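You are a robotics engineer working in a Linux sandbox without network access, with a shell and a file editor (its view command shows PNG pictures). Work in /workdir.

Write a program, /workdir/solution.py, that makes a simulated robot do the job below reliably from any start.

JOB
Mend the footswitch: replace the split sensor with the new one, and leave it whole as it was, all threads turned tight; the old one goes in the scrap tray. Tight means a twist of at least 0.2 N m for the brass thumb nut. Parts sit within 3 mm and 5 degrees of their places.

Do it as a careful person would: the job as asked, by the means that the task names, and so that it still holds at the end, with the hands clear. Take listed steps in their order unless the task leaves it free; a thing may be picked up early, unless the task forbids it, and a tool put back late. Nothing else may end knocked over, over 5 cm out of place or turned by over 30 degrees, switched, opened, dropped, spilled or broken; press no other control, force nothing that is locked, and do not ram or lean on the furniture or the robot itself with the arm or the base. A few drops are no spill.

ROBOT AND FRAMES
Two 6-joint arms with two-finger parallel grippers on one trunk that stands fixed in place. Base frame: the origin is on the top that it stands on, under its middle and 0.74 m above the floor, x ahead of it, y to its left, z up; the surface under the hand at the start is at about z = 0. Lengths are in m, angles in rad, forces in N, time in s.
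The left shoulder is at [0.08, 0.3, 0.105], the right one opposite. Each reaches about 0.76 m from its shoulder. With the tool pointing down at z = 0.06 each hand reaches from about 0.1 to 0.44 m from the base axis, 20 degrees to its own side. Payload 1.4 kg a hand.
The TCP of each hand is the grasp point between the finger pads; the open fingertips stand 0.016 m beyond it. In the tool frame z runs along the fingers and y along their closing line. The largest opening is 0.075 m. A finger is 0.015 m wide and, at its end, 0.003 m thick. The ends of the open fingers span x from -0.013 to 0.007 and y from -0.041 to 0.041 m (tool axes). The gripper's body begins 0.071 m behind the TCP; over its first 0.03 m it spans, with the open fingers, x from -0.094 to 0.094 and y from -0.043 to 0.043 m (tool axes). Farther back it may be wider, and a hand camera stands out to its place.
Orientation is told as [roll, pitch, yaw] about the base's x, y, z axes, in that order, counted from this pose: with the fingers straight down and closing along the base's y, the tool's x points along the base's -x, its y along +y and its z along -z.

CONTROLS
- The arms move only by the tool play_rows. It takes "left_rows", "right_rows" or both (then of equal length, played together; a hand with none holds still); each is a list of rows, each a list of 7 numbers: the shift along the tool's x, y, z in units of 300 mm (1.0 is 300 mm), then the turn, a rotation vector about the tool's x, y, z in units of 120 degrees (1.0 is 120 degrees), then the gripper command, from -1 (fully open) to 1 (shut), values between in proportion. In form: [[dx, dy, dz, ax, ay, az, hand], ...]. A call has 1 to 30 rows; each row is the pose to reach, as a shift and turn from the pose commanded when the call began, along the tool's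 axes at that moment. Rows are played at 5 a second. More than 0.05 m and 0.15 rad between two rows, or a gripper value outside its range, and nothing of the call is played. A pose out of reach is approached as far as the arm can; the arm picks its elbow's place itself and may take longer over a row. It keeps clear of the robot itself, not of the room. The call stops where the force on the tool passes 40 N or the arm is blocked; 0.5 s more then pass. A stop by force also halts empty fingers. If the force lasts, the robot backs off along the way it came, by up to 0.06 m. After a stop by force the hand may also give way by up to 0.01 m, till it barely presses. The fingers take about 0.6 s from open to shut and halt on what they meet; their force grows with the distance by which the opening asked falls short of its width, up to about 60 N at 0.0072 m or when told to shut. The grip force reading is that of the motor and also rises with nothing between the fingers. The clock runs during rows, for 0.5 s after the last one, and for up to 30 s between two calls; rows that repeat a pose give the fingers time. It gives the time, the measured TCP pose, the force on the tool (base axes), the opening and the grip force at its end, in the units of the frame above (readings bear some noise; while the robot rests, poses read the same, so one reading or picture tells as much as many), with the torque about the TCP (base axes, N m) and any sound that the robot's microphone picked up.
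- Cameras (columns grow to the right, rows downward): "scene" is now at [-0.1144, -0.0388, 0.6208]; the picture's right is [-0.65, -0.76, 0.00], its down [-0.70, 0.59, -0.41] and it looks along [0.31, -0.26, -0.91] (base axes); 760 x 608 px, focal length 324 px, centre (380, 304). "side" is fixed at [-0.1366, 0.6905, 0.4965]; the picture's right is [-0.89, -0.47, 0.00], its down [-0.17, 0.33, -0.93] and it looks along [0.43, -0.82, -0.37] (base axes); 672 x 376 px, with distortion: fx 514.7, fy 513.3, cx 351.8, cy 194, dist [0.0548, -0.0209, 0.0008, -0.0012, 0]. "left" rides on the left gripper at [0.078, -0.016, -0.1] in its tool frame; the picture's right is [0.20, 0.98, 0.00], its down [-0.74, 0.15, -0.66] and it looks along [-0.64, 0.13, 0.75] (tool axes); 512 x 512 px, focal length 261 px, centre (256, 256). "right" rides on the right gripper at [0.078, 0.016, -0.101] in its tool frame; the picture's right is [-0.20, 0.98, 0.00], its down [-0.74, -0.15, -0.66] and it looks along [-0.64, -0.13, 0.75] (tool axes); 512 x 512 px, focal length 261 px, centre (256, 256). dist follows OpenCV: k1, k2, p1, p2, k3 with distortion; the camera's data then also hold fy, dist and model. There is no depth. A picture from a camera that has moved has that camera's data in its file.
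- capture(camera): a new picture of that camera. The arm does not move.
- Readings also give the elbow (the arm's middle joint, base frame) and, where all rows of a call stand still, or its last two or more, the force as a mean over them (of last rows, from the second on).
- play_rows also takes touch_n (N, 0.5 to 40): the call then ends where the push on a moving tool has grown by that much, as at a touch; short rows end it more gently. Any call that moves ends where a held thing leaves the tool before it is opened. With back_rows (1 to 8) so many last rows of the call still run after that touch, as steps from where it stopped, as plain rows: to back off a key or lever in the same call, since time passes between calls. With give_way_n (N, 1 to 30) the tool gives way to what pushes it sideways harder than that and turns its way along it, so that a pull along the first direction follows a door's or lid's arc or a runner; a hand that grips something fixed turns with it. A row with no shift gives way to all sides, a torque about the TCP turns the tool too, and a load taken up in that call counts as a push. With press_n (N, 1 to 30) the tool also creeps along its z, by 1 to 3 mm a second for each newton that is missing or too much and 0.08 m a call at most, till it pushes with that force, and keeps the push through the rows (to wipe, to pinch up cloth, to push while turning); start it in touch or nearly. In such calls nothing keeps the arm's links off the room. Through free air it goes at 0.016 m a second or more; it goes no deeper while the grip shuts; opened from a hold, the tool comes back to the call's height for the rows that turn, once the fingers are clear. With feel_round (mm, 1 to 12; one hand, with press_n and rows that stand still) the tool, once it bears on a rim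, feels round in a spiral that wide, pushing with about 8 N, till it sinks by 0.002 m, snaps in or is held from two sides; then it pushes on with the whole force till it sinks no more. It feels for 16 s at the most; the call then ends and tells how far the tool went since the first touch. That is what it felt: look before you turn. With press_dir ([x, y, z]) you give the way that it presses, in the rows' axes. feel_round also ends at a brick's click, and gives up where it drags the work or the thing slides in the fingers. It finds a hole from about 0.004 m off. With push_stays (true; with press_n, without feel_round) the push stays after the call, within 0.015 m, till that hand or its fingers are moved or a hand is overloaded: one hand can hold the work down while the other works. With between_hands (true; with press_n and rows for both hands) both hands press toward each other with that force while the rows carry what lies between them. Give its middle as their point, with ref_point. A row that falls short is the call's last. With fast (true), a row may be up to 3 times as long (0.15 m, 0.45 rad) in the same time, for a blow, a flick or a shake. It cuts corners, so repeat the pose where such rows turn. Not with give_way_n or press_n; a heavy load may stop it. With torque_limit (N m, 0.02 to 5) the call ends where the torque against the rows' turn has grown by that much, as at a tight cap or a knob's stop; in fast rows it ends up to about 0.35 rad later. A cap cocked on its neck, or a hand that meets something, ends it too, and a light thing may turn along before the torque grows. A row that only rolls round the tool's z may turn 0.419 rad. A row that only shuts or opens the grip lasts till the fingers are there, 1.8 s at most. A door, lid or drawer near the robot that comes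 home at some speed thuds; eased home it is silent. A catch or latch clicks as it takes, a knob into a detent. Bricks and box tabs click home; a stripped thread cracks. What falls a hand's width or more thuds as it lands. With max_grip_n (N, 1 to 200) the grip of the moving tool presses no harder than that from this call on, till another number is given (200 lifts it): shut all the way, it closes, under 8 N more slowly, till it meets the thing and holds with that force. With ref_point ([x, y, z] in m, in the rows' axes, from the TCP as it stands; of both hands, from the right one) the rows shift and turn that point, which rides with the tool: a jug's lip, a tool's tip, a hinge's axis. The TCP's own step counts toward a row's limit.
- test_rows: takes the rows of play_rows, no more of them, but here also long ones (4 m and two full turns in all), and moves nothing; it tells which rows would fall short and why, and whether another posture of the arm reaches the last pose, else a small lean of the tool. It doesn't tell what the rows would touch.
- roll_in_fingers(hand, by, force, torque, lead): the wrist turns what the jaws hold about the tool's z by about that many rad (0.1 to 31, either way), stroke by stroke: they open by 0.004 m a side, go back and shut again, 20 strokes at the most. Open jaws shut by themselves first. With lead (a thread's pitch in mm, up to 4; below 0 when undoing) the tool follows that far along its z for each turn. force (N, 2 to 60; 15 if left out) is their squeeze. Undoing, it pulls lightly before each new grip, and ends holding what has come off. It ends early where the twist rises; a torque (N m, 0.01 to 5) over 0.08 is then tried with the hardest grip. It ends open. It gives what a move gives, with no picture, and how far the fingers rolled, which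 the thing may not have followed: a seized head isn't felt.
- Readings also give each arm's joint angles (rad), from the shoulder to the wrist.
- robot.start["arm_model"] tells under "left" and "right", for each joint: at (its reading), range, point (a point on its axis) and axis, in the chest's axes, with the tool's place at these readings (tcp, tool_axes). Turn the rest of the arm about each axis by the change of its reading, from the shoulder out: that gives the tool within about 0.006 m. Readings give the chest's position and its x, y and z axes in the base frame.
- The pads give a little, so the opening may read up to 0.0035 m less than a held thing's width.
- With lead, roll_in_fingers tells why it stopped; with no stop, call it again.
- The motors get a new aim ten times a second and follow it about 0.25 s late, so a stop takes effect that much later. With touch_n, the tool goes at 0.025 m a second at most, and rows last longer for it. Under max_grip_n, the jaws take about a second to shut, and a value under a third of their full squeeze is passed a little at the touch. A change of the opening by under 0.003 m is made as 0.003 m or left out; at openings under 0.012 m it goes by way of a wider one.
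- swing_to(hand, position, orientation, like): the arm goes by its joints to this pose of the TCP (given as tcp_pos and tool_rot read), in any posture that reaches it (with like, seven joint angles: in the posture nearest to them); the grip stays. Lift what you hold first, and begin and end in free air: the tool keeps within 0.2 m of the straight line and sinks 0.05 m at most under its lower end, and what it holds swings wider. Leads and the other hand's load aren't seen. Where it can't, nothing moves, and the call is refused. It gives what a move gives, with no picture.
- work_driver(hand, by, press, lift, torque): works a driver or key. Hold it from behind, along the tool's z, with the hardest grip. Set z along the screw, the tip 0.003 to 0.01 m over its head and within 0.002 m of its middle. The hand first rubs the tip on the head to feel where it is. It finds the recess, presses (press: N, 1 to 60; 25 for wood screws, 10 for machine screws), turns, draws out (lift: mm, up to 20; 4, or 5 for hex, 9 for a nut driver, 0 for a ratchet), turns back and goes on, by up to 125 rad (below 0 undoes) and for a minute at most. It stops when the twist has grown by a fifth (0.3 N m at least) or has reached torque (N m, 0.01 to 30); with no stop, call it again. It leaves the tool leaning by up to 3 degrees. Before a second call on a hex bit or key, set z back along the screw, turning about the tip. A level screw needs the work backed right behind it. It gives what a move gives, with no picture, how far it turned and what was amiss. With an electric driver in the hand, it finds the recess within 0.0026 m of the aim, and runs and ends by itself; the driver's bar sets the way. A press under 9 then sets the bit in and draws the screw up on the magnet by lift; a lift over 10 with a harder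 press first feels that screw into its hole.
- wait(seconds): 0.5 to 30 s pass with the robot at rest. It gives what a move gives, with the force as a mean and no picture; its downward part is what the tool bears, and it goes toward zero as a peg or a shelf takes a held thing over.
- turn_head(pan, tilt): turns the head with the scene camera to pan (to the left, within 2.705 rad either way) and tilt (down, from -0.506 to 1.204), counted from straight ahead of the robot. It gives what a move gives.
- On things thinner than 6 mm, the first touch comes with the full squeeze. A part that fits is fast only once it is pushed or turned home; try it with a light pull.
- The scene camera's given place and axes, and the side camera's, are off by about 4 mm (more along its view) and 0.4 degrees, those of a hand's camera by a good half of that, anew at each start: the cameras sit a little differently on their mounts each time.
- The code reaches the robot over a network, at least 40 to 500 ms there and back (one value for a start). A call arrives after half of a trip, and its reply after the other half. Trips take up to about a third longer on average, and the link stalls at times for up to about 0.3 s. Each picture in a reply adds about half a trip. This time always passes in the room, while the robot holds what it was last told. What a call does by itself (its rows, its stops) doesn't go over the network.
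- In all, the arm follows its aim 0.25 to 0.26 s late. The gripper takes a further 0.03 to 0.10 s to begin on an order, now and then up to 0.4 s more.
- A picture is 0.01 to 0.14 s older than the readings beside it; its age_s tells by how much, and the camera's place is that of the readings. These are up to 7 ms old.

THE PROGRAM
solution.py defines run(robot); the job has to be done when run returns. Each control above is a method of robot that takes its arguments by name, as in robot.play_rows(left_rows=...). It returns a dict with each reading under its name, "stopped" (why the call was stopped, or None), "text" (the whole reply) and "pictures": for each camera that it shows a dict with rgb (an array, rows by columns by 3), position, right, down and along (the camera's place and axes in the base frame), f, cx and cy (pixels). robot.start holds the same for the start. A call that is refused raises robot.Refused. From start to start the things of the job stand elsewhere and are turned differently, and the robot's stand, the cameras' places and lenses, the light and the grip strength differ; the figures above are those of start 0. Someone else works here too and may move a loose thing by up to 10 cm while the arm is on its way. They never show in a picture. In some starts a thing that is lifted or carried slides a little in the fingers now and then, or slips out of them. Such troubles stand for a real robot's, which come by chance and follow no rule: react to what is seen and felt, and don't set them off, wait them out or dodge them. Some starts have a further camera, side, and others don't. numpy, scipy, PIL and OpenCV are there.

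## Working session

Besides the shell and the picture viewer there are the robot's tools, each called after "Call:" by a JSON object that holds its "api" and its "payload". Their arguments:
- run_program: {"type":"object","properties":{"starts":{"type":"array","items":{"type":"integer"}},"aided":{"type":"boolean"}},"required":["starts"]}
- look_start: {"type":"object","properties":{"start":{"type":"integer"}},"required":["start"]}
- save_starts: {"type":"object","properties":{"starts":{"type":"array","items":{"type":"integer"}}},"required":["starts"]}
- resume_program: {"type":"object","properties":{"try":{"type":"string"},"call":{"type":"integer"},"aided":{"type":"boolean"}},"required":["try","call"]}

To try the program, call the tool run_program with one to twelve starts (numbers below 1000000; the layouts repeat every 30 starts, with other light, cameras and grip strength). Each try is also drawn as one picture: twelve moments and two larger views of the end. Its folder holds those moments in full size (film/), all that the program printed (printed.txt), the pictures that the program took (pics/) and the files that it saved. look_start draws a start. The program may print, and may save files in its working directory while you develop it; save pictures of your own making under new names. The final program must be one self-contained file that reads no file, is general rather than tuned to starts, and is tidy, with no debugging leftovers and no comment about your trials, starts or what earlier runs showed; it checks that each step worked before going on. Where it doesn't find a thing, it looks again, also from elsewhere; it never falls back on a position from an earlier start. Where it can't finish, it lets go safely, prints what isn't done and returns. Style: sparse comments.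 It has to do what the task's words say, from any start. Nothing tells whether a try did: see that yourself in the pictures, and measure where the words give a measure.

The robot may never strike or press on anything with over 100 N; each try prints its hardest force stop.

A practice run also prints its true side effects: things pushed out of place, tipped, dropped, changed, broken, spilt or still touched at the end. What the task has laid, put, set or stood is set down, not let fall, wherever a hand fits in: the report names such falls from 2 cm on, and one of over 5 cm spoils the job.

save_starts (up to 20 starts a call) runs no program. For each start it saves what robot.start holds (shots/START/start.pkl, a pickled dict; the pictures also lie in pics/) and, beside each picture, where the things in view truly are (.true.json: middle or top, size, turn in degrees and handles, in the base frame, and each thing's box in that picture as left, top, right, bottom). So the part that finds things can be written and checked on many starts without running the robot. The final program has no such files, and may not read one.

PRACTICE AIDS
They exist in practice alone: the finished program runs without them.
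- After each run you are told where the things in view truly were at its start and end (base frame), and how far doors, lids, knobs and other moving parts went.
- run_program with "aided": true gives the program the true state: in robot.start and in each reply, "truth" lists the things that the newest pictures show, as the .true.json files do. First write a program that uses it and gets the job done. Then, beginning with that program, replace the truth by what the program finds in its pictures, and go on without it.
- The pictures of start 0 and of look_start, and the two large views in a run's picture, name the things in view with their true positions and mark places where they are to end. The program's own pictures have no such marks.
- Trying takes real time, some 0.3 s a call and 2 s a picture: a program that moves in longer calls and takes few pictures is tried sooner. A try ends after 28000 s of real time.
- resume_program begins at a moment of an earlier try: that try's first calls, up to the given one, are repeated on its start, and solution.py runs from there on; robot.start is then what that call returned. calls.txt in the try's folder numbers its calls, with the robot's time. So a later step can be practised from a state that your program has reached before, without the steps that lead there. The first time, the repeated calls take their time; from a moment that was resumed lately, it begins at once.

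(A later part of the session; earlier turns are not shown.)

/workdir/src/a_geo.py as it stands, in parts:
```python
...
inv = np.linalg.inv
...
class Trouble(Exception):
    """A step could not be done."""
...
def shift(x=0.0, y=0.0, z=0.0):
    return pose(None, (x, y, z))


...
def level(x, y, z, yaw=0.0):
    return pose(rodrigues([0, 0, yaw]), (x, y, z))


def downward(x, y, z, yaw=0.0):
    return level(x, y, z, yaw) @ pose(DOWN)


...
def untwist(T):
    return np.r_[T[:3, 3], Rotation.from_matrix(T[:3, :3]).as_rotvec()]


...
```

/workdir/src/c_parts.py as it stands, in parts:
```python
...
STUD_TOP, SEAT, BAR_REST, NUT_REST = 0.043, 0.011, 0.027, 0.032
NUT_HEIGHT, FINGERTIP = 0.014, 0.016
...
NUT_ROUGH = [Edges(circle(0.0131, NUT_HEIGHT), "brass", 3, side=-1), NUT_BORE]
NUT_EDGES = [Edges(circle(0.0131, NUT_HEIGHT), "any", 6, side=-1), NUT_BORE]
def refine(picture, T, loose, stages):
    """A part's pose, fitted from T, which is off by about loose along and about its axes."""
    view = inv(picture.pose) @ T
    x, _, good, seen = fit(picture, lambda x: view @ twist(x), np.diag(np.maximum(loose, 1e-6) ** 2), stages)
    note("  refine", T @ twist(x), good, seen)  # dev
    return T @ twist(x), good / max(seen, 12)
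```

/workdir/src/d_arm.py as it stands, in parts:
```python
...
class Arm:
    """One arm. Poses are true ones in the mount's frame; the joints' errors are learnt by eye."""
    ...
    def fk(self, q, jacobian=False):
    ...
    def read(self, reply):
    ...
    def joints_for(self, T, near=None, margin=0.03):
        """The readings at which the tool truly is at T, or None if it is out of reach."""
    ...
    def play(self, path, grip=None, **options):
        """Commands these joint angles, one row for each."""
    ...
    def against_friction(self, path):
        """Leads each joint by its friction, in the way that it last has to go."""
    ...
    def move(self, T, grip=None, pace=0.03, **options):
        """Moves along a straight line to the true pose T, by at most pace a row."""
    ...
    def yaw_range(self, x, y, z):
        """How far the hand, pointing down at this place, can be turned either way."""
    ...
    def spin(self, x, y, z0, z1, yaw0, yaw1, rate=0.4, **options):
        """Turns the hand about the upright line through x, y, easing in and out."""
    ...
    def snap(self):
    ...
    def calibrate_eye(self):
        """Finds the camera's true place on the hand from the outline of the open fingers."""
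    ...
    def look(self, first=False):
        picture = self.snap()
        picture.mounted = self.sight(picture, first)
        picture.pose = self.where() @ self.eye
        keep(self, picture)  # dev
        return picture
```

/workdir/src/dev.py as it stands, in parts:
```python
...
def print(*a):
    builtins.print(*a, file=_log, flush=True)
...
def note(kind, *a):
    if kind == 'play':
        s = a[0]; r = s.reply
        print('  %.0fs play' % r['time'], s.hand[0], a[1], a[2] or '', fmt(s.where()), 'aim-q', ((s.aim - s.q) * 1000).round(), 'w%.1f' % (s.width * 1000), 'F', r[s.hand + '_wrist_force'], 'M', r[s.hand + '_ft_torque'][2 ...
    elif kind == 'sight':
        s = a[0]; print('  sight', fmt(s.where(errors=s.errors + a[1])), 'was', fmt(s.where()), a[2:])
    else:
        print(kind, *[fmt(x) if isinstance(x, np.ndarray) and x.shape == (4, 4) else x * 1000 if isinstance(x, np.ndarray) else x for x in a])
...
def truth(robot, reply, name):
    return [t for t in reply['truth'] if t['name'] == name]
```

```bash
cd /workdir; cat src/c_parts.py src/d_arm.py src/dev.py src/x3.py
```

```text
# ---------------------------------------------------------------- the parts, in their own frames

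STUDS = (0.097, -0.097)
STUD_TOP, SEAT, BAR_REST, NUT_REST = 0.043, 0.011, 0.027, 0.032
NUT_HEIGHT, FINGERTIP = 0.014, 0.016

LABEL = rectangle(-0.0509, -0.025, -0.1199, 0.1199, 0.0115)
LABEL_PATCH = Edges(LABEL, "patch", 10)
MOUNT_EDGES = [
    Edges(LABEL, "blue", 6),
    Edges(rectangle(-0.0549, 0.0549, -0.1299, 0.1299, 0.0102), "grey", 3, side=-1),
    Edges(rectangle(0.0322, 0.0498, -0.0139, 0.0139, 0.0201), "light", 5, step=0.002)]

FINGER = np.array([(-0.0571, 0.0028, -0.04), (-0.0095, 0, 0.0139), (0.0047, 0, 0.0157),
                   (0.0047, 0.003, 0.0157), (0.0045, 0.0079, -0.0109), (0.0046, 0.0184, -0.036)])
HAND_BODY = [(x, y, z) for x in (-0.085, 0.012) for y in (-0.06, 0.06) for z in (-0.066, -0.1)]


def finger_outline(width, side):
    return (FINGER + [0, width / 2, 0]) * [1, side, 1]


NUT_BORE = Edges(circle(0.00335, NUT_HEIGHT, 16), "dark", 2)
NUT_ROUGH = [Edges(circle(0.0131, NUT_HEIGHT), "brass", 3, side=-1), NUT_BORE]
NUT_EDGES = [Edges(circle(0.0131, NUT_HEIGHT), "any", 6, side=-1), NUT_BORE]


def refine(picture, T, loose, stages):
    """A part's pose, fitted from T, which is off by about loose along and about its axes."""
    view = inv(picture.pose) @ T
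    x, _, good, seen = fit(picture, lambda x: view @ twist(x), np.diag(np.maximum(loose, 1e-6) ** 2), stages)
    note("  refine", T @ twist(x), good, seen)  # dev
    return T @ twist(x), good / max(seen, 12)


# ---------------------------------------------------------------- an arm with its camera

class Arm:
    """One arm. Poses are true ones in the mount's frame; the joints' errors are learnt by eye."""

    FRICTION = np.array([0.0055, 0.007, 0.007, 0.004, 0.005, 0.0055])
    PLAY = np.array([0.003, 0.002, 0.002, 0.003, 0.003, 0.003])

    def __init__(self, robot, hand, mount):
        self.robot, self.hand, self.mount = robot, hand, mount
        model = robot.start["arm_model"][hand]
        chest = np.array(robot.start["chest position"])
        self.moving = [i for i, axis in enumerate(model["axis"]) if any(axis)]
        self.home, self.limits, self.points, self.axes = (
            np.array(model[key], float)[self.moving] for key in ("at", "range", "point", "axis"))
        self.points += chest
        self.axes /= norm(self.axes, axis=1, keepdims=True)
        self.tool = pose(Rotation.from_matrix(np.array(model["tool_axes"]).T).as_matrix(), model["tcp"] + chest)
        self.read(robot.start)
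        self.aim = self.q.copy()
        self.grip = -1.0
        self.eye = inv(self.fk(self.q)) @ Picture(robot.start["pictures"][hand]).pose
        # Unknowns: six joint offsets, the mount's x, y and yaw, and six joints' play at present.
        self.errors = np.zeros(15)
        self.spread = np.diag(np.r_[[0.04] * 6, 0.008, 0.008, 0.02, self.PLAY] ** 2)
        self.seen_at = self.q.copy()

    def fk(self, q, jacobian=False):
        T, axes, points = np.eye(4), [], []
        for axis, point, angle in zip(self.axes, self.points, q - self.home):
            axes.append(T[:3, :3] @ axis)
            points.append(apply(T, point))
            R = rodrigues(axis * angle)
            T = T @ pose(R, point - R @ point)
        T = T @ self.tool
        if jacobian:
            return T, np.c_[np.cross(axes, T[:3, 3] - points), axes].T
        return T

    def ik(self, T, q):
        """Joint angles near q for a pose in the base frame, or None."""
        for _ in range(40):
            now, J = self.fk(q, True)
            miss = np.r_[T[:3, 3] - now[:3, 3], untwist(pose(T[:3, :3] @ now[:3, :3].T))[3:]]
            if abs(miss).max() < 2e-6:
                return q
            step = np.linalg.solve(J.T @ J + 1e-6 * np.eye(6), J.T @ miss)
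            q = q + step / max(1, abs(step).max() / 0.4)
        return None

    def read(self, reply):
        self.reply = reply
        turn = Rotation.from_euler("xyz", reply[self.hand + "_tool_rot"]).as_matrix() @ DOWN
        rough = np.array(reply[self.hand + "_joint angles"])[self.moving]
        q = self.ik(pose(turn, reply[self.hand + "_tcp_pos"]), rough)
        self.q = rough if q is None else q
        self.width = reply[self.hand + "_width"]
        return reply

    def base(self, errors=None):
        """The mount's frame in the base frame."""
        e = self.errors if errors is None else errors
        return self.mount @ level(e[6], e[7], 0, e[8])

    def where(self, q=None, errors=None):
        e = self.errors if errors is None else errors
        return inv(self.base(e)) @ self.fk((self.q if q is None else q) + e[:6] + e[9:])

    def joints_for(self, T, near=None, margin=0.03):
        """The readings at which the tool truly is at T, or None if it is out of reach."""
        T = self.base() @ T
        if near is None:
            near = np.array([0, 0.3, 1.6, 1.2, 1.57, 0])
            outward = T[:3, 3] - 0.044 * T[:3, 0] - self.points[0]
            azimuth = np.arctan2(outward[1], outward[0])
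            near[0] = azimuth * self.axes[0, 2]
            near[5] = wrap(heading(T) - azimuth) * np.sign(self.axes[5, 2])
        q = self.ik(T, near)
        if q is None:
            return None
        q = q - self.errors[:6] - self.errors[9:]
        return q if (q > self.limits[:, 0] + margin).all() and (q < self.limits[:, 1] - margin).all() else None

    def play(self, path, grip=None, **options):
        """Commands these joint angles, one row for each."""
        if grip is not None:
            self.grip = grip
        origin = inv(self.fk(self.aim))
        steps = [untwist(origin @ self.fk(q)) for q in path]
        rows = [[*map(float, s[:3] / 0.3), *map(float, s[3:] / np.radians(120)), float(self.grip)] for s in steps]
        reply = self.read(self.robot.play_rows(**{self.hand + "_rows": rows}, **options))
        self.aim = path[-1].copy()
        self.halted = bool(reply["stopped"]) or any("out of reach" in key for key in reply)
        if self.halted:
            self.aim = self.q.copy()
        note("play", self, len(rows), options)  # dev
        return reply

    def against_friction(self, path):
        """Leads each joint by its friction, in the way that it last has to go."""
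        led, at, way = [], self.q, np.zeros(6)
        for q in path:
            moves = abs(q - at) > 0.0015
            way, at = np.where(moves, np.sign(q - at), way), np.where(moves, q, at)
            led.append(q + way * self.FRICTION)
        return led

    def move(self, T, grip=None, pace=0.03, **options):
        """Moves along a straight line to the true pose T, by at most pace a row."""
        goal = self.joints_for(T)
        if goal is None:
            raise Trouble("a pose is out of the %s arm's reach" % self.hand)
        a, b = self.fk(self.aim), self.fk(goal)
        turn = (goal - self.aim)[[0, 5]] @ np.sign(self.axes[[0, 5], 2])
        turn += wrap(heading(b) - heading(a) - turn)
        tilt = untwist(inv(level(0, 0, 0, turn) @ a) @ b)[3:]
        count = int(np.ceil(max(1, norm(b[:3, 3] - a[:3, 3]) / pace, (abs(turn) + norm(tilt)) / 0.125)))
        path, q = [], self.aim
        for s in np.arange(1, count + 1) / count:
            R = rodrigues([0, 0, s * turn]) @ a[:3, :3] @ rodrigues(s * tilt)
            q = self.ik(pose(R, a[:3, 3] + s * (b[:3, 3] - a[:3, 3])), q)
            if q is None:
                raise Trouble("a path is out of the %s arm's reach" % self.hand)
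            q = np.clip(q, self.limits[:, 0] + 0.005, self.limits[:, 1] - 0.005)
            path.append(q)
        path = self.against_friction(path)
        for k in range(0, count, 18):
            self.play(path[k:k + 18], grip, **options)
            if self.halted:
                break
        return not self.halted

    def yaw_range(self, x, y, z):
        """How far the hand, pointing down at this place, can be turned either way."""
        out = apply(self.base(), [x, y, z]) - self.points[0]
        middle = np.arctan2(out[1], out[0]) - heading(self.base())
        ends = []
        for way in (-1, 1):
            turn = 1.0
            while turn < 2.2 and self.joints_for(downward(x, y, z, middle + way * (turn + 0.05)), margin=0.05) is not None:
                turn += 0.05
            ends.append(middle + way * turn)
        return ends

    def spin(self, x, y, z0, z1, yaw0, yaw1, rate=0.4, **options):
        """Turns the hand about the upright line through x, y, easing in and out."""
        count = int(np.ceil(abs(yaw1 - yaw0) / rate)) + 2
        steps = np.minimum(1, np.minimum(np.arange(count) + 1, count - np.arange(count)) / 3)
        path = [self.joints_for(downward(x, y, z0 + s * (z1 - z0), yaw0 + s * (yaw1 - yaw0)), margin=0.02)
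                for s in np.cumsum(steps) / steps.sum()]
        if any(q is None for q in path):
            raise Trouble("the %s hand cannot turn there" % self.hand)
        self.play(self.against_friction(path), fast=rate > 0.14, **options)

    def set_grip(self, grip, rows=1, **options):
        self.play([self.aim] * rows, grip, **options)

    def open_to(self, width):
        self.set_grip(1 - 2 * width / 0.075)

    def snap(self):
        picture = Picture(self.robot.capture(camera=self.hand)["pictures"][self.hand])
        to_camera = inv(self.eye)
        picture.cover(to_camera, HAND_BODY)
        for side in (1, -1):
            corners = finger_outline(self.width, side)
            picture.cover(to_camera, corners[:5])
            root = corners[5] + [0, 0.02 * side, -0.03]
            picture.cover(to_camera, [corners[0], corners[4], corners[5], root, root - [0, 0.035 * side, 0]])
        return picture

    def calibrate_eye(self):
        """Finds the camera's true place on the hand from the outline of the open fingers."""
        picture = Picture(self.robot.capture(camera=self.hand)["pictures"][self.hand])
        outlines = [Edges(finger_outline(self.width, side)[::-side], "dark", 3, step=0.002, closed=False)
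                    for side in (1, -1)]
        x, _, good, seen = fit(picture, lambda x: inv(self.eye @ twist(x)), np.diag(np.repeat([0.003, 0.003], 3) ** 2),
                               [(outlines, reach) for reach in (14, 9, 5, 3, 2, 2)])
        note("eye", x, good, seen)  # dev
        if good > 0.5 * seen:
            self.eye = self.eye @ twist(x)
        return good > 0.5 * seen

    def sight(self, picture, first=False):
        """Corrects the arm's errors by what the picture shows of the mount."""
        moved = np.minimum(1, abs(self.q - self.seen_at) / 0.006)
        drift = 0.004 * norm(self.q - self.seen_at)
        spread = self.spread + np.diag(np.r_[[drift] * 6, 0, 0, 0, self.PLAY * (0.3 + moved)] ** 2)

        def place(x):
            return inv(self.where(errors=self.errors + x) @ self.eye)

        fine = [(MOUNT_EDGES, reach) for reach in (6, 4, 2, 2)]
        rough = [([LABEL_PATCH], reach) for reach in (45, 30, 20, 10)] if first else []
        x, spread, good, seen = fit(picture, place, spread, rough + fine)
        note("sight", self, x, good, seen)  # dev
        if good < max(40, 0.35 * seen):
            return False
        self.errors += x
        # The play is no lasting error: what is not learnt of it is kept loose for the next look.
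        self.spread, self.seen_at = spread, self.q.copy()
        return True

    def look(self, first=False):
        picture = self.snap()
        picture.mounted = self.sight(picture, first)
        picture.pose = self.where() @ self.eye
        keep(self, picture)  # dev
        return picture

import pickle, os
np.set_printoptions(precision=2, suppress=True, linewidth=200)
KEPT = []
import builtins
_log = open('log.txt', 'w')
def print(*a):
    builtins.print(*a, file=_log, flush=True)
def fmt(T):
    e = Rotation.from_matrix(T[:3, :3] @ (DOWN if T[2, 2] < 0 else np.eye(3))).as_euler('xyz')
    return '[%.1f %.1f %.1f|%.1f %.1f %.1f]' % (*(T[:3, 3] * 1000), *np.degrees(e))
def note(kind, *a):
    if kind == 'play':
        s = a[0]; r = s.reply
        print('  %.0fs play' % r['time'], s.hand[0], a[1], a[2] or '', fmt(s.where()), 'aim-q', ((s.aim - s.q) * 1000).round(), 'w%.1f' % (s.width * 1000), 'F', r[s.hand + '_wrist_force'], 'M', r[s.hand + '_ft_torque'][2], 'G', r[s.hand + '_gripper_force'], r['stopped'] or '', extra(r))
    elif kind == 'sight':
        s = a[0]; print('  sight', fmt(s.where(errors=s.errors + a[1])), 'was', fmt(s.where()), a[2:])
    else:
        print(kind, *[fmt(x) if isinstance(x, np.ndarray) and x.shape == (4, 4) else x * 1000 if isinstance(x, np.ndarray) else x for x in a])
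def extra(r):
    return [l for l in r['text'].split('\n') if not l.startswith(('time', 'left_', 'right_', 'chest', 'head pan', 'left joints allow', 'right joints allow'))] or ''
def keep(arm, picture):
    n = len(KEPT); KEPT.append(n)
    os.makedirs('k', exist_ok=True)
    pickle.dump(dict(rgb=picture.rgb.astype(np.uint8), pose=picture.pose, eye=arm.eye, q=arm.q, width=arm.width, errors=arm.errors.copy(), hand=arm.hand, time=arm.reply['time'], mounted=picture.mounted), open('k%03d.pkl' % n, 'wb'))
    print('  pic', n)
def truth(robot, reply, name):
    return [t for t in reply['truth'] if t['name'] == name]

def nutfit(arm, y, z):
    p = arm.look()
    return refine(p, shift(0, y, z), np.array([0.0003, 0.0003, 0.003, 0, 0, 0]), [(NUT_ROUGH, r) for r in (7, 4)] + [(NUT_EDGES, 2)] * 2)
def run(robot):
    m = truth(robot, robot.start, 'sensor mount')[0]['centre']
    arm = Arm(robot, 'right' if m[1] < -0.1 else 'left', level(m[0], m[1], 0))
    arm.move(downward(0.015, 0, 0.13))
    arm.calibrate_eye()
    arm.look(True)
    y = 0.097; z = NUT_REST
    lo, hi = arm.yaw_range(0, y, 0.055); print(lo, hi)
    arm.move(downward(0, y, 0.075, lo), grip=-0.1); arm.look(True)
    arm.move(downward(0, y, z + 0.0185, lo), pace=0.01)
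    nutfit(arm, y, z)
    for k in range(22):
        arm.open_to(0.0235)
        z1 = z + (hi - lo) / 6283
        arm.spin(0, y, z + 0.0185, z1 + 0.0185, lo, hi); z = z1
        print('stroke', k, z)
        if k % 4 == 0 or z > 0.0395: nutfit(arm, y, z)
        if z > 0.0395:
            z0 = arm.where()[2, 3]
            arm.move(downward(0, y, z + 0.0245, hi))
            T, _ = nutfit(arm, y, z + arm.where()[2, 3] - z0)
            print([t['centre'] for t in truth(robot, arm.reply, 'brass thumb nut')])
            if arm.where()[2, 3] - z0 > 0.0035: break
            arm.move(downward(0, y, z + 0.0185, hi))
        arm.open_to(0.04)
        arm.spin(0, y, z + 0.0185, z + 0.0185, hi, lo)
    arm.move(downward(0, y, 0.09, hi)); arm.look()
```

```bash
cd /workdir; ls runs/009_start0; cut -c1-220 runs/009_start0/log.txt | head -90; cat runs/009_start0/calls.txt | head -80; cat kv.py
```

```text
calls.txt
film
film.png
k
k000.pkl
k001.pkl
k002.pkl
k003.pkl
k004.pkl
k005.pkl
k006.pkl
k007.pkl
k008.pkl
log.txt
pics
printed.txt
solution.py
  2s play r 5  [14.1 0.3 129.4|-0.1 0.3 0.1] aim-q [ 3. -8.  5.  2.  3.  5.] w75.0 F [2.0, 0.9, 1.2] M 0.01 G 0.0  
eye [-1.78 -0.36  1.05  0.45 -0.16 -0.6 ] 131 146
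  sight [12.2 -0.3 129.4|1.3 -0.6 0.0] was [14.1 0.3 129.4|-0.1 0.3 0.1] (362, 384)
  pic 0
-1.64782207627941 2.6521779237205907
  6s play r 14  [0.2 97.1 75.1|0.1 -0.3 -94.3] aim-q [ 2. -9. 10. -6.  0.  4.] w40.9 F [2.9, -0.4, 1.1] M 0.0 G 0.1  
  sight [2.2 98.8 74.8|0.1 -0.5 -94.4] was [0.2 97.1 75.1|0.1 -0.3 -94.3] (210, 274)
  pic 1
  7s play r 3  [0.2 96.7 50.6|0.1 -0.1 -94.5] aim-q [-5.  8.  6. -3. -7. -8.] w40.9 F [-0.4, 0.4, 2.6] M 0.03 G 0.0  
  sight [0.2 97.3 50.8|0.2 -0.0 -94.3] was [0.2 96.7 50.6|0.1 -0.1 -94.5] (160, 194)
  pic 2
  refine [0.0 97.0 32.1|0.0 0.0 0.0] 19 38
  8s play r 1  [0.4 97.3 49.5|-0.2 0.1 -94.3] aim-q [-1.  2.  6. -0. -2. -3.] w25.5 F [-0.4, 1.2, 0.0] M 0.04 G 15.1  
  11s play r 13 {'fast': True} [0.5 98.8 50.3|-0.6 -0.1 151.7] aim-q [ -7.  -6.   3.  16.  10. -11.] w25.3 F [1.0, 2.5, -0.4] M -0.01 G 14.1  
stroke 0 0.032684386439598916
  sight [-0.5 97.8 49.8|-0.2 0.4 151.9] was [0.5 98.8 50.3|-0.6 -0.1 151.7] (115, 174)
  pic 3
  refine [0.1 97.1 32.6|-0.0 -0.0 0.0] 19 27
  12s play r 1  [-1.6 96.3 49.6|0.3 0.4 152.4] aim-q [-7. -6.  1.  9.  7. -4.] w40.3 F [0.4, 1.4, 0.3] M 0.03 G 0.1  
  15s play r 13 {'fast': True} [-0.6 98.6 52.0|-0.2 0.2 -94.4] aim-q [ 1. -8. 11. -1. -1.  2.] w40.3 F [0.8, -0.3, 1.0] M -0.01 G 0.0  
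  16s play r 1  [-0.9 97.8 51.7|-0.1 0.3 -94.5] aim-q [ 5. -3.  6.  2.  0.  4.] w25.7 F [2.6, 0.2, 0.7] M -0.05 G 17.7  
  19s play r 13 {'fast': True} [1.3 97.3 52.7|-0.1 0.3 151.6] aim-q [ -7.  -9.  11.   5.   1. -13.] w25.5 F [0.6, 0.4, 0.4] M -0.07 G 16.7  
stroke 1 0.03336877287919783
  20s play r 1  [1.1 97.2 52.7|-0.1 0.4 151.9] aim-q [-7. -7.  9.  5. -0. -8.] w39.6 F [1.0, 0.4, 0.3] M -0.01 G 0.0  
  24s play r 13 {'fast': True} [-0.5 97.2 51.3|-0.4 0.1 -94.5] aim-q [  7. -11.   7.   2.  -0.   5.] w39.6 F [1.3, 0.1, -0.1] M 0.02 G 0.0  
  24s play r 1  [-1.2 97.5 51.3|-0.5 0.2 -94.5] aim-q [  7. -10.   6.   1.   2.   5.] w25.7 F [1.5, -1.0, 0.9] M 0.0 G 17.6  
  28s play r 13 {'fast': True} [0.5 97.7 52.4|-0.2 0.1 151.8] aim-q [ -7.  -6.   6.   9.   5. -10.] w25.7 F [1.3, 0.7, 0.8] M -0.07 G 16.1  
stroke 2 0.034053159318796745
  29s play r 1  [0.8 97.2 52.3|-0.3 0.1 151.6] aim-q [ -4.  -6.   5.  10.   6. -10.] w39.8 F [1.2, 1.0, 0.3] M -0.02 G 0.1  
  32s play r 13 {'fast': True} [-0.6 97.1 52.0|-0.1 -0.1 -94.4] aim-q [ 3. -8.  6.  4. -1.  4.] w39.8 F [3.4, -0.8, -0.3] M 0.05 G 0.1  
  33s play r 1  [-1.2 96.8 52.0|0.0 -0.1 -94.6] aim-q [ 3. -3.  2.  4. -2. -0.] w26.2 F [2.8, -0.4, 0.7] M 0.05 G 17.9  
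  36s play r 13 {'fast': True} [-0.3 98.4 53.1|0.0 -0.4 151.7] aim-q [ -8. -14.  13.   1.   1. -13.] w26.0 F [0.7, 1.0, 1.3] M -0.01 G 17.8  
stroke 3 0.03473754575839566
  37s play r 1  [-0.1 97.6 53.5|-0.2 -0.4 152.0] aim-q [-2. -6.  9.  3.  3. -1.] w40.0 F [0.4, 0.8, 0.0] M -0.03 G 0.1  
  40s play r 13 {'fast': True} [0.3 96.7 53.2|0.0 -0.2 -94.3] aim-q [ 5. -9.  9.  3.  1.  7.] w40.0 F [1.3, 0.4, 0.7] M -0.01 G 0.1  
  41s play r 1  [-1.2 96.2 52.6|0.0 -0.2 -94.3] aim-q [ 5. -3.  2.  4.  1.  7.] w26.2 F [2.3, -0.5, -0.8] M 0.04 G 18.7  
  44s play r 13 {'fast': True} [-0.1 98.1 53.6|-0.2 -0.5 151.7] aim-q [ -3. -10.  10.   5.   5.  -8.] w26.2 F [0.6, 1.2, 1.9] M -0.07 G 18.4  
stroke 4 0.035421932197994575
  sight [0.1 97.1 54.5|-0.4 -0.3 151.4] was [-0.1 98.1 53.6|-0.2 -0.5 151.7] (118, 180)
  pic 4
  refine [0.0 97.1 35.5|-0.0 -0.0 0.0] 25 28
  45s play r 1  [-0.4 96.0 54.3|-0.1 -0.4 151.8] aim-q [ -0. -10.   9.   0.   3.   1.] w40.3 F [-0.1, 1.3, 1.0] M 0.01 G 0.0  
  48s play r 13 {'fast': True} [0.8 96.4 54.0|0.3 -0.2 -94.5] aim-q [ 5. -6.  7.  6. -0.  4.] w40.3 F [1.5, -0.6, 0.2] M 0.04 G 0.0  
  50s play r 1  [-0.8 96.6 54.0|-0.0 -0.4 -94.4] aim-q [ 1. -6.  8. -1. -1.  2.] w26.0 F [1.1, 0.2, 1.2] M -0.04 G 16.6  
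  53s play r 13 {'fast': True} [0.8 96.7 55.3|0.0 -0.1 151.6] aim-q [ -1. -10.  12.   0.  -4.  -7.] w26.0 F [0.5, 0.9, 0.5] M -0.08 G 16.8  
stroke 5 0.03610631863759349
  53s play r 1  [-0.8 95.8 54.7|-0.1 -0.2 152.0] aim-q [ 0. -0.  3.  2. -1.  1.] w39.8 F [0.3, 1.1, 0.1] M -0.01 G 0.0  
  57s play r 13 {'fast': True} [-0.8 96.1 54.1|0.1 -0.4 -94.3] aim-q [ 3. -5.  4.  3. -2.  5.] w39.8 F [1.1, -0.1, -0.8] M 0.0 G 0.0  
  58s play r 1  [-0.9 96.0 54.0|-0.0 -0.4 -94.3] aim-q [ 4. -6.  5.  2. -1.  6.] w25.3 F [1.4, -1.1, 0.8] M 0.01 G 16.6  
  61s play r 13 {'fast': True} [0.2 97.2 55.4|-0.2 -0.1 151.7] aim-q [-3. -5.  6.  6. -2. -7.] w25.3 F [1.2, 2.5, 0.8] M -0.05 G 15.7  
stroke 6 0.036790705077192405
  62s play r 1  [-0.6 96.7 54.5|-0.1 -0.1 151.9] aim-q [-5. -5.  2.  7. -3. -6.] w40.3 F [1.0, 0.4, 0.8] M -0.03 G 0.1  
  65s play r 13 {'fast': True} [-0.2 96.4 54.8|0.1 -0.3 -94.4] aim-q [ 4. -6.  5.  5. -0.  4.] w40.3 F [1.4, -1.0, 0.6] M 0.05 G 0.1  
  66s play r 1  [-0.8 96.5 55.1|0.0 -0.3 -94.3] aim-q [ 3. -5.  5.  2.  0.  6.] w25.5 F [1.7, -0.2, 0.5] M -0.01 G 13.3  
  69s play r 13 {'fast': True} [0.8 97.2 56.4|-0.1 0.0 151.5] aim-q [ -4. -10.  11.   4.  -5. -12.] w25.5 F [0.2, 1.3, 1.9] M -0.05 G 12.8  
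stroke 7 0.03747509151679132
  70s play r 1  [0.2 96.3 56.2|0.2 -0.2 151.9] aim-q [-1. -9. 10. -1. -3. -2.] w40.5 F [-0.7, 0.2, 1.6] M -0.02 G 0.1  
  73s play r 13 {'fast': True} [-0.7 97.2 55.0|0.1 -0.3 -94.4] aim-q [-1. -6.  3.  6. -1. -2.] w40.5 F [1.4, -0.7, 1.6] M 0.04 G 0.1  
  74s play r 1  [-0.6 96.7 54.7|0.1 -0.3 -94.5] aim-q [ 1. -6.  2.  7. -1. -1.] w26.0 F [1.8, 1.5, 0.5] M 0.0 G 17.6  
  77s play r 13 {'fast': True} [0.8 96.8 56.8|-0.1 0.1 151.8] aim-q [-3. -8.  8.  6. -6. -6.] w26.0 F [1.5, 0.5, -0.6] M 0.0 G 17.8  
stroke 8 0.038159477956390235
  sight [0.9 96.5 56.6|-0.0 0.1 151.8] was [0.8 96.8 56.8|-0.1 0.1 151.8] (122, 185)
  pic 5
  refine [-0.0 97.0 39.1|-0.0 -0.0 0.0] 23 28
  78s play r 1  [0.5 96.7 57.1|-0.3 -0.0 151.8] aim-q [-1. -3.  7.  5. -1. -4.] w39.8 F [0.3, 0.7, 0.3] M 0.01 G 0.2  
  82s play r 13 {'fast': True} [-0.6 96.2 56.1|-0.0 -0.5 -94.5] aim-q [ 3. -7.  6.  1. -2.  1.] w39.8 F [1.7, -0.7, -0.2] M 0.01 G 0.0  
  82s play r 1  [-0.6 96.2 56.1|-0.2 -0.3 -94.5] aim-q [ 5. -8.  7.  1.  0.  2.] w26.0 F [0.7, 0.4, -0.2] M 0.03 G 23.0  
  86s play r 13 {'fast': True} [0.2 96.9 57.2|-0.1 0.2 151.8] aim-q [-7. -6.  5.  7. -7. -9.] w26.0 F [1.0, 1.3, -0.7] M -0.02 G 23.0  
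stroke 9 0.03884386439598915
  86s play r 1  [-1.1 96.1 56.8|0.2 -0.2 151.7] aim-q [-4. -7.  6.  1. -3. -8.] w40.0 F [-0.1, 0.0, 0.6] M 0.01 G 0.0  
  90s play r 13 {'fast': True} [-1.0 95.9 56.5|-0.0 -0.3 -94.3] aim-q [ 6. -5.  3.  4.  0.  8.] w40.0 F [1.1, -0.6, -0.2] M 0.02 G 0.0  
  91s play r 1  [-1.1 96.1 56.5|-0.0 -0.3 -94.3] aim-q [ 5. -5.  3.  4.  0.  7.] w26.2 F [0.7, -0.5, 0.4] M 0.02 G 18.9  
  94s play r 13 {'fast': True} [0.2 96.7 57.9|-0.2 0.1 151.9] aim-q [-4. -4.  4.  7. -5. -5.] w26.2 F [0.3, 1.2, 0.2] M 0.01 G 18.9  
stroke 10 0.039528250835588065
  sight [0.1 97.1 57.9|-0.2 0.0 151.9] was [0.2 96.7 57.9|-0.2 0.1 151.9] (135, 185)
  pic 6
  refine [0.0 97.0 39.0|-0.0 -0.0 0.0] 25 28
  95s play r 1  [-1.0 96.8 63.3|0.2 -0.2 152.1] aim-q [-0. -7. -9.  2.  2.  2.] w26.2 F [1.0, 0.9, -1.1] M 0.02 G 18.6  
  sight [-0.9 96.3 63.4|0.2 -0.2 152.0] was [-1.0 96.8 63.3|0.2 -0.2 152.1] (134, 194)
  pic 7
  refine [-0.0 97.0 44.9|-0.0 -0.0 0.0] 7 29
[[0.256, -0.194, 0.051], [0.257, -0.387, 0.039]]
  96s play r 1  [-0.7 96.0 88.2|0.1 -0.2 151.6] aim-q [  3.  -7. -14.   8.   2.   3.] w26.2 F [-1.1, 0.1, -2.2] M 0.04 G 18.9  
  sight [-0.9 96.2 87.8|0.2 -0.2 151.7] was [-0.7 96.0 88.2|0.1 -0.2 151.6] (178, 222)
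  pic 8
1 1.6 s play_rows
2 1.7 s capture
3 1.8 s capture
4 5.5 s play_rows
5 5.6 s capture
6 6.9 s play_rows
7 6.9 s capture
8 8.0 s play_rows
9 11.2 s play_rows
10 11.2 s capture
11 12.1 s play_rows
12 15.3 s play_rows
13 16.2 s play_rows
14 19.4 s play_rows
15 20.4 s play_rows
16 23.6 s play_rows
17 24.5 s play_rows
18 27.7 s play_rows
19 28.6 s play_rows
20 31.8 s play_rows
21 32.8 s play_rows
22 36.0 s play_rows
23 36.9 s play_rows
24 40.1 s play_rows
25 41.0 s play_rows
26 44.2 s play_rows
27 44.3 s capture
28 45.3 s play_rows
29 48.5 s play_rows
30 49.5 s play_rows
31 52.6 s play_rows
32 53.4 s play_rows
33 56.6 s play_rows
34 57.5 s play_rows
35 60.7 s play_rows
36 61.6 s play_rows
37 64.8 s play_rows
38 65.8 s play_rows
39 69.0 s play_rows
40 70.0 s play_rows
41 73.1 s play_rows
42 74.1 s play_rows
43 77.2 s play_rows
44 77.3 s capture
45 78.4 s play_rows
46 81.5 s play_rows
47 82.3 s play_rows
48 85.5 s play_rows
49 86.4 s play_rows
50 89.6 s play_rows
51 90.6 s play_rows
52 93.8 s play_rows
53 93.8 s capture
54 94.8 s play_rows
55 94.8 s capture
56 95.8 s play_rows
57 95.9 s capture
import sys,pickle,cv2,numpy as np
# usage: kv.py run x0 y0 x1 y1 scale cols n1 n2 ...
run=sys.argv[1]; x0,y0,x1,y1=map(int,sys.argv[2:6]); sc=float(sys.argv[6]); cols=int(sys.argv[7]); ims=[]
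for n in sys.argv[8:]:
    r,n=(n.split(':') if ':' in n else (run,n))
    k=pickle.load(open(f'runs/{r}/k{int(n):03d}.pkl','rb'))
    im=cv2.resize(np.ascontiguousarray(k['rgb'][y0:y1,x0:x1,::-1]),None,fx=sc,fy=sc,interpolation=cv2.INTER_CUBIC if sc>1 else cv2.INTER_AREA)
    cv2.putText(im,n,(5,20),0,.7,(0,255,0),2); ims.append(im)
while len(ims)%cols: ims.append(ims[0]*0)
cv2.imwrite('pics/a.png',np.vstack([np.hstack(ims[i:i+cols]) for i in range(0,len(ims),cols)]))
```

```bash
cd /workdir; python3 kv.py 009_start0 0 0 512 400 1.5 2 0 1 6 8
```

```text
(no output)
```

View /workdir/pics/a.png

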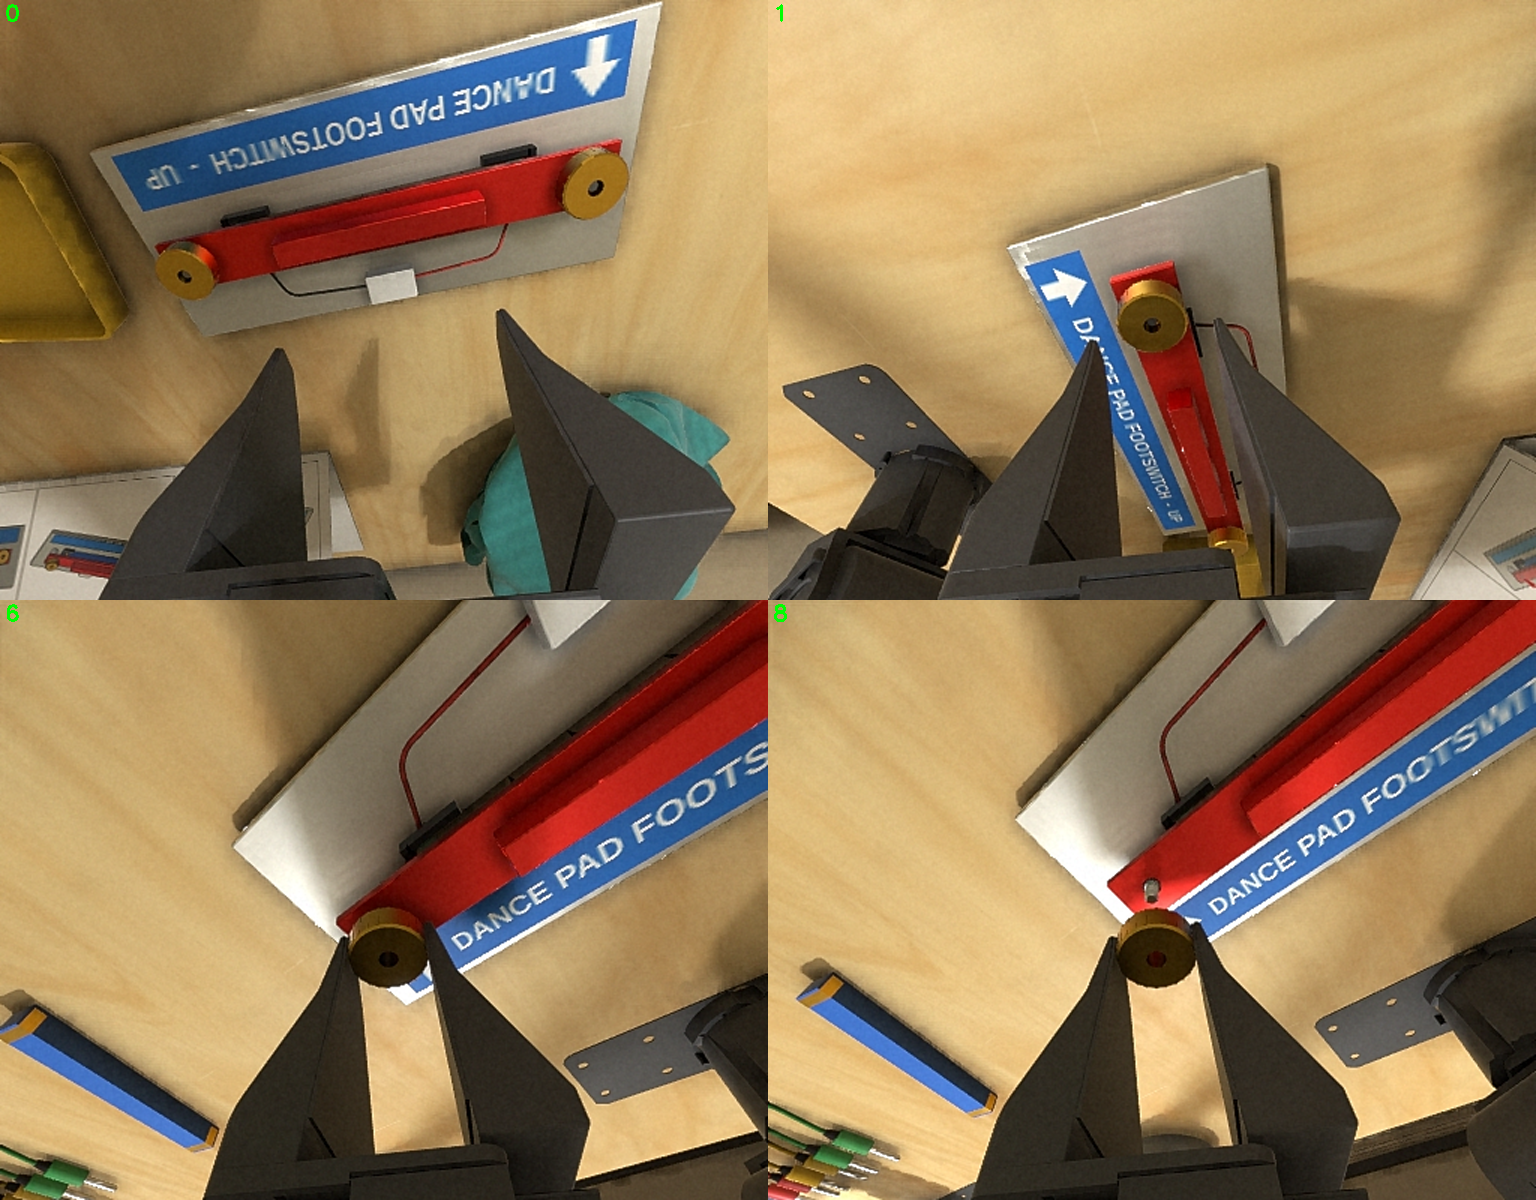

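View /workdir/start0/pics/000_scene.png

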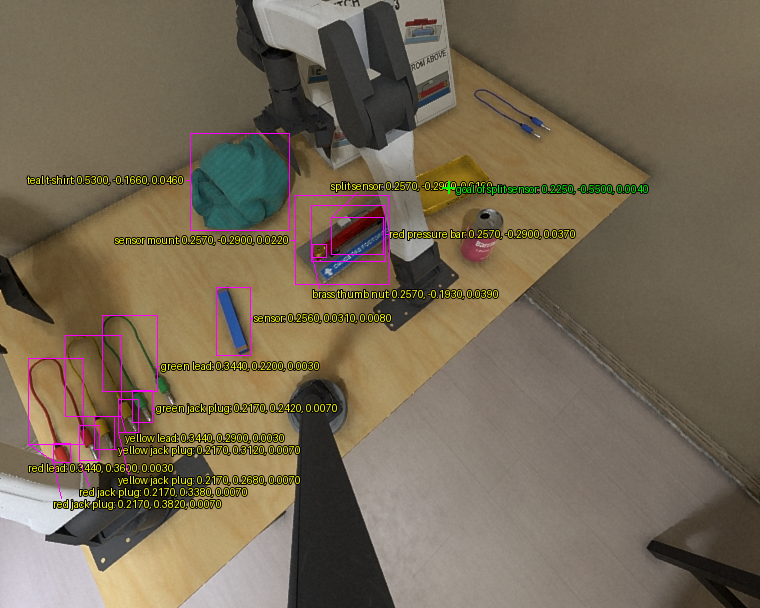

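```bash
cd /workdir; python3 kv.py 009_start0 200 140 330 270 6 2 7 8
```

```text
(no output)
```

View /workdir/pics/a.png

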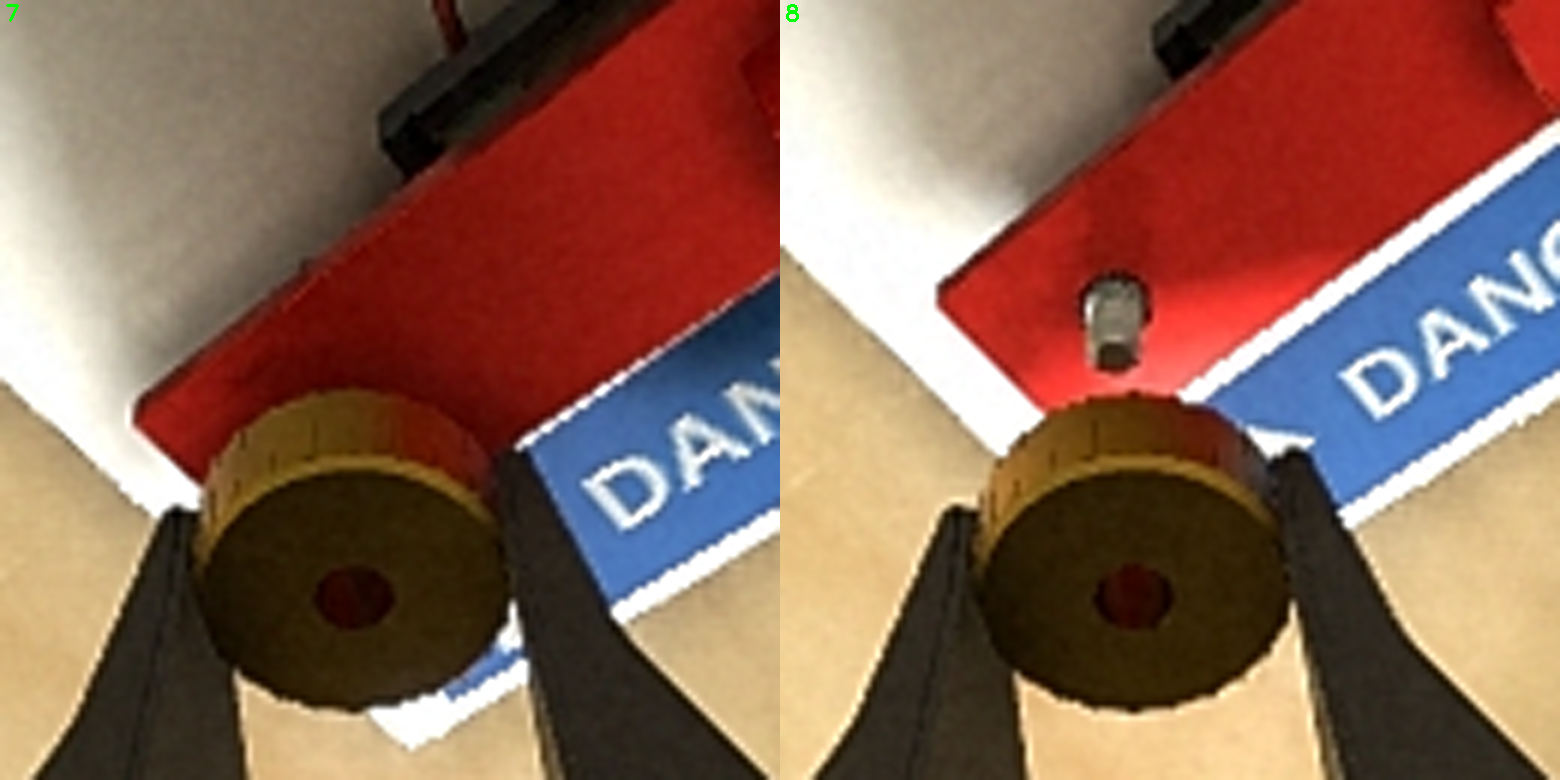

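```bash
cd /workdir; python3 - <<'E'
s=open('src/d_arm.py').read()
old=s[s.index("    def play(self, path"):s.index("    def against_friction")]
new='''    def play(self, path, widths=None, **options):
        """Commands these joint angles, one row for each, with one opening or one for each row."""
        widths = np.broadcast_to(self.opening if widths is None else widths, len(path))
        origin = inv(self.fk(self.aim))
        steps = [untwist(origin @ self.fk(q)) for q in path]
        rows = [np.r_[s[:3] / 0.3, s[3:] / np.radians(120), 1 - 2 * w / OPEN].tolist() for s, w in zip(steps, widths)]
        reply = self.read(self.robot.play_rows(**{self.hand + "_rows": rows}, **options))
        self.aim, self.opening = path[-1].copy(), widths[-1]
        self.halted = bool(reply["stopped"]) or any("out of reach" in key for key in reply)
        if self.halted:
            self.aim = self.q.copy()
        note("play", self, len(rows), options)  # dev
        return reply

'''
s=s.replace(old,new)
s=s.replace("self.grip = -1.0","self.opening = OPEN")
s=s.replace("def move(self, T, grip=None,","def move(self, T, opening=None,").replace("self.play(path[k:k + 18], grip, **options)","self.play(path[k:k + 18], opening, **options)")
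old=s[s.index("    def spin(self"):s.index("    def snap(self)")]
new='''    def arc(self, x, y, z0, z1, yaw0, yaw1, rate=0.42):
        """Joint angles that turn the hand about the upright line through x, y, easing in and out."""
        count = int(np.ceil(abs(yaw1 - yaw0) / rate)) + 1
        steps = np.minimum(1, np.minimum(np.arange(count) + 1, count - np.arange(count)) / 2)
        path = [self.joints_for(downward(x, y, z0 + s * (z1 - z0), yaw0 + s * (yaw1 - yaw0)), margin=0.02)
                for s in np.cumsum(steps) / steps.sum()]
        if any(q is None for q in path):
            raise Trouble("the %s hand cannot turn there" % self.hand)
        return path

    def stroke(self, y, z0, z1, yaw0, yaw1, squeeze, back=True, **options):
        """Grips a nut and turns it; with back, lets go and turns the hand back."""
        path = self.arc(0, y, z0, z1, yaw0, yaw1)
        count = len(path)
        path = self.against_friction(path + (self.arc(0, y, z1, z1, yaw1, yaw0) if back else []))
        path = [self.aim] + path[:count] + [path[count - 1]] * 2 * back + path[count:]
        widths = [squeeze if k <= count + 1 else CLEAR for k in range(len(path))]
        self.play(path, widths, fast=True, **options)

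    def grip(self, opening, **options):
        self.play([self.aim], opening, **options)

'''
s=s.replace(old,new)
open('src/d_arm.py','w').write(s)
s=open('src/c_parts.py').read()
s=s.replace("NUT_HEIGHT, FINGERTIP = 0.014, 0.016","NUT_HEIGHT, FINGERTIP = 0.014, 0.016\nOPEN, CLEAR = 0.075, 0.038")
open('src/c_parts.py','w').write(s)
E
cat >> src/dev.py <<'E'

class Counting:
    def __init__(self, robot, n=0):
        self._r, self.n = robot, n
    def __getattr__(self, name):
        a = getattr(self._r, name)
        if not callable(a) or name == 'Refused':
            return a
        def f(**k):
            self.n += 1
            r = a(**k)
            if 'truth' in r: self.last_truth = r['truth']
            return r
        return f
import time as _time
_T0 = _time.time()
def checkpoint(job, name):
    d = {k: v for k, v in job.__dict__.items() if k not in ('robot', 'arms', 'arm', 'other')}
    arms = {h: {k: v for k, v in a.__dict__.items() if k != 'robot'} for h, a in job.arms.items()}
    for a in arms.values(): a['reply'] = {k: v for k, v in a['reply'].items() if k != 'pictures'}
    pickle.dump((d, arms, job.arm.hand, job.robot.n), open('cp_%s.pkl' % name, 'wb'))
    print('=== checkpoint', name, 'call', job.robot.n, 'sim', max(a['reply']['time'] for a in arms.values()), 'real %.0f' % (_time.time() - _T0))
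def restore(cls, robot, path):
    d, arms, hand, n = pickle.load(open(path, 'rb'))
    job = cls.__new__(cls); job.__dict__.update(d); job.robot = Counting(robot, n); job.arms = {}
    for h, a in arms.items():
        job.arms[h] = Arm.__new__(Arm); job.arms[h].__dict__.update(a); job.arms[h].robot = job.robot
    job.arm = job.arms[hand]
    job.other = job.arms.get('left' if hand == 'right' else 'right')
    return job
E
cat > src/x4.py <<'E'

class Job:
    def __init__(self, robot):
        self.robot = robot = Counting(robot)
        m = truth(robot, robot.start, 'sensor mount')[0]['centre']
        self.arms = {h: Arm(robot, h, level(m[0], m[1], 0)) for h in ('left', 'right')}
        self.arm = self.arms['right' if m[1] < -0.1 else 'left']
    def nutz(self, y, z):
        T, good = refine(self.arm.look(), shift(0, y, z), np.array([0.0005, 0.0005, 0.003, 0, 0, 0]), [(NUT_ROUGH, r) for r in (7, 4)] + [(NUT_EDGES, 2)] * 2)
        return T[2, 3]
    def undo(self, y):
        arm = self.arm; z = NUT_REST
        lo, hi = arm.yaw_range(0, y, 0.055); print(lo, hi)
        arm.move(downward(0, y, 0.08, lo), CLEAR); arm.look(True)
        arm.move(downward(0, y, z + 0.0185, lo), pace=0.01)
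        self.nutz(y, z)
        for k in range(10):
            z1 = z + (hi - lo) / 6283
            arm.stroke(y, z + 0.0185, z1 + 0.0185, lo, hi, 0.022 if k == 0 else 0.0235); z = z1
            if k in (1, 5, 7, 8, 9): print('stroke', k, z, self.nutz(y, z))
        arm.stroke(y, z + 0.0185, z + 0.0185, lo, 0, 0.0235, back=False)
        arm.look()
        arm.move(downward(0, y, 0.066, 0), pace=0.004); arm.look()
        arm.move(downward(0.037, y * 1.15, 0.066, 0), pace=0.02)
        arm.move(downward(0.037, y * 1.15, 0.033, 0), pace=0.015); arm.look()
        arm.move(downward(0.037, y * 1.15, 0.028, 0), pace=0.005); arm.look()
        arm.grip(CLEAR)
        arm.move(downward(0.037, y * 1.15, 0.08, 0)); arm.look()
def run(robot):
    job = Job(robot); arm = job.arm
    arm.move(downward(0.015, 0, 0.13))
    arm.calibrate_eye()
    arm.look(True)
    checkpoint(job, 'survey')
    job.undo(0.097); checkpoint(job, 'nut0')
    job.undo(-0.097); checkpoint(job, 'nut1')
    arm.move(downward(0, 0, 0.12, 0), OPEN); arm.look()
    arm.move(downward(0, 0.02, 0.10, -np.pi / 2), 0.03); arm.look()
    arm.move(downward(0, 0.0, 0.065, -np.pi / 2)); arm.look()
    checkpoint(job, 'overbar')
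    arm.move(downward(0, 0.0, 0.050, -np.pi / 2), pace=0.008); arm.look()
    arm.grip(0.006); arm.look()
    arm.move(downward(0, 0.0, 0.072, -np.pi / 2), pace=0.004); arm.look()
    arm.move(downward(0.08, 0.05, 0.072, -np.pi / 2), pace=0.02); arm.look()
    arm.move(downward(0.08, 0.05, 0.027, -np.pi / 2), pace=0.015); arm.look()
    arm.move(downward(0.08, 0.05, 0.022, -np.pi / 2), pace=0.005); arm.look()
    arm.grip(0.03)
    arm.move(downward(0.08, 0.05, 0.09, -np.pi / 2)); arm.look()
    arm.move(downward(0.02, 0, 0.12, 0), OPEN); arm.look()
    arm.move(downward(0.0, 0.03, 0.08, -np.pi / 2), 0.04); arm.look()
    arm.move(downward(0.0, 0.0, 0.05, -np.pi / 2), 0.04); arm.look()
    checkpoint(job, 'overold')
    arm.move(downward(0.0, 0.0, 0.031, -np.pi / 2), pace=0.008); arm.look()
    arm.grip(0.016); arm.look()
    arm.move(downward(0.0, 0.0, 0.06, -np.pi / 2), pace=0.004); arm.look()
    arm.move(downward(-0.03, -0.05, 0.075, -np.pi / 2)); arm.look()
    checkpoint(job, 'oldup')
E
cat src/a_geo.py src/b_edges.py src/c_parts.py src/d_arm.py src/dev.py src/x4.py > solution.py
```

```text
(no output)
```

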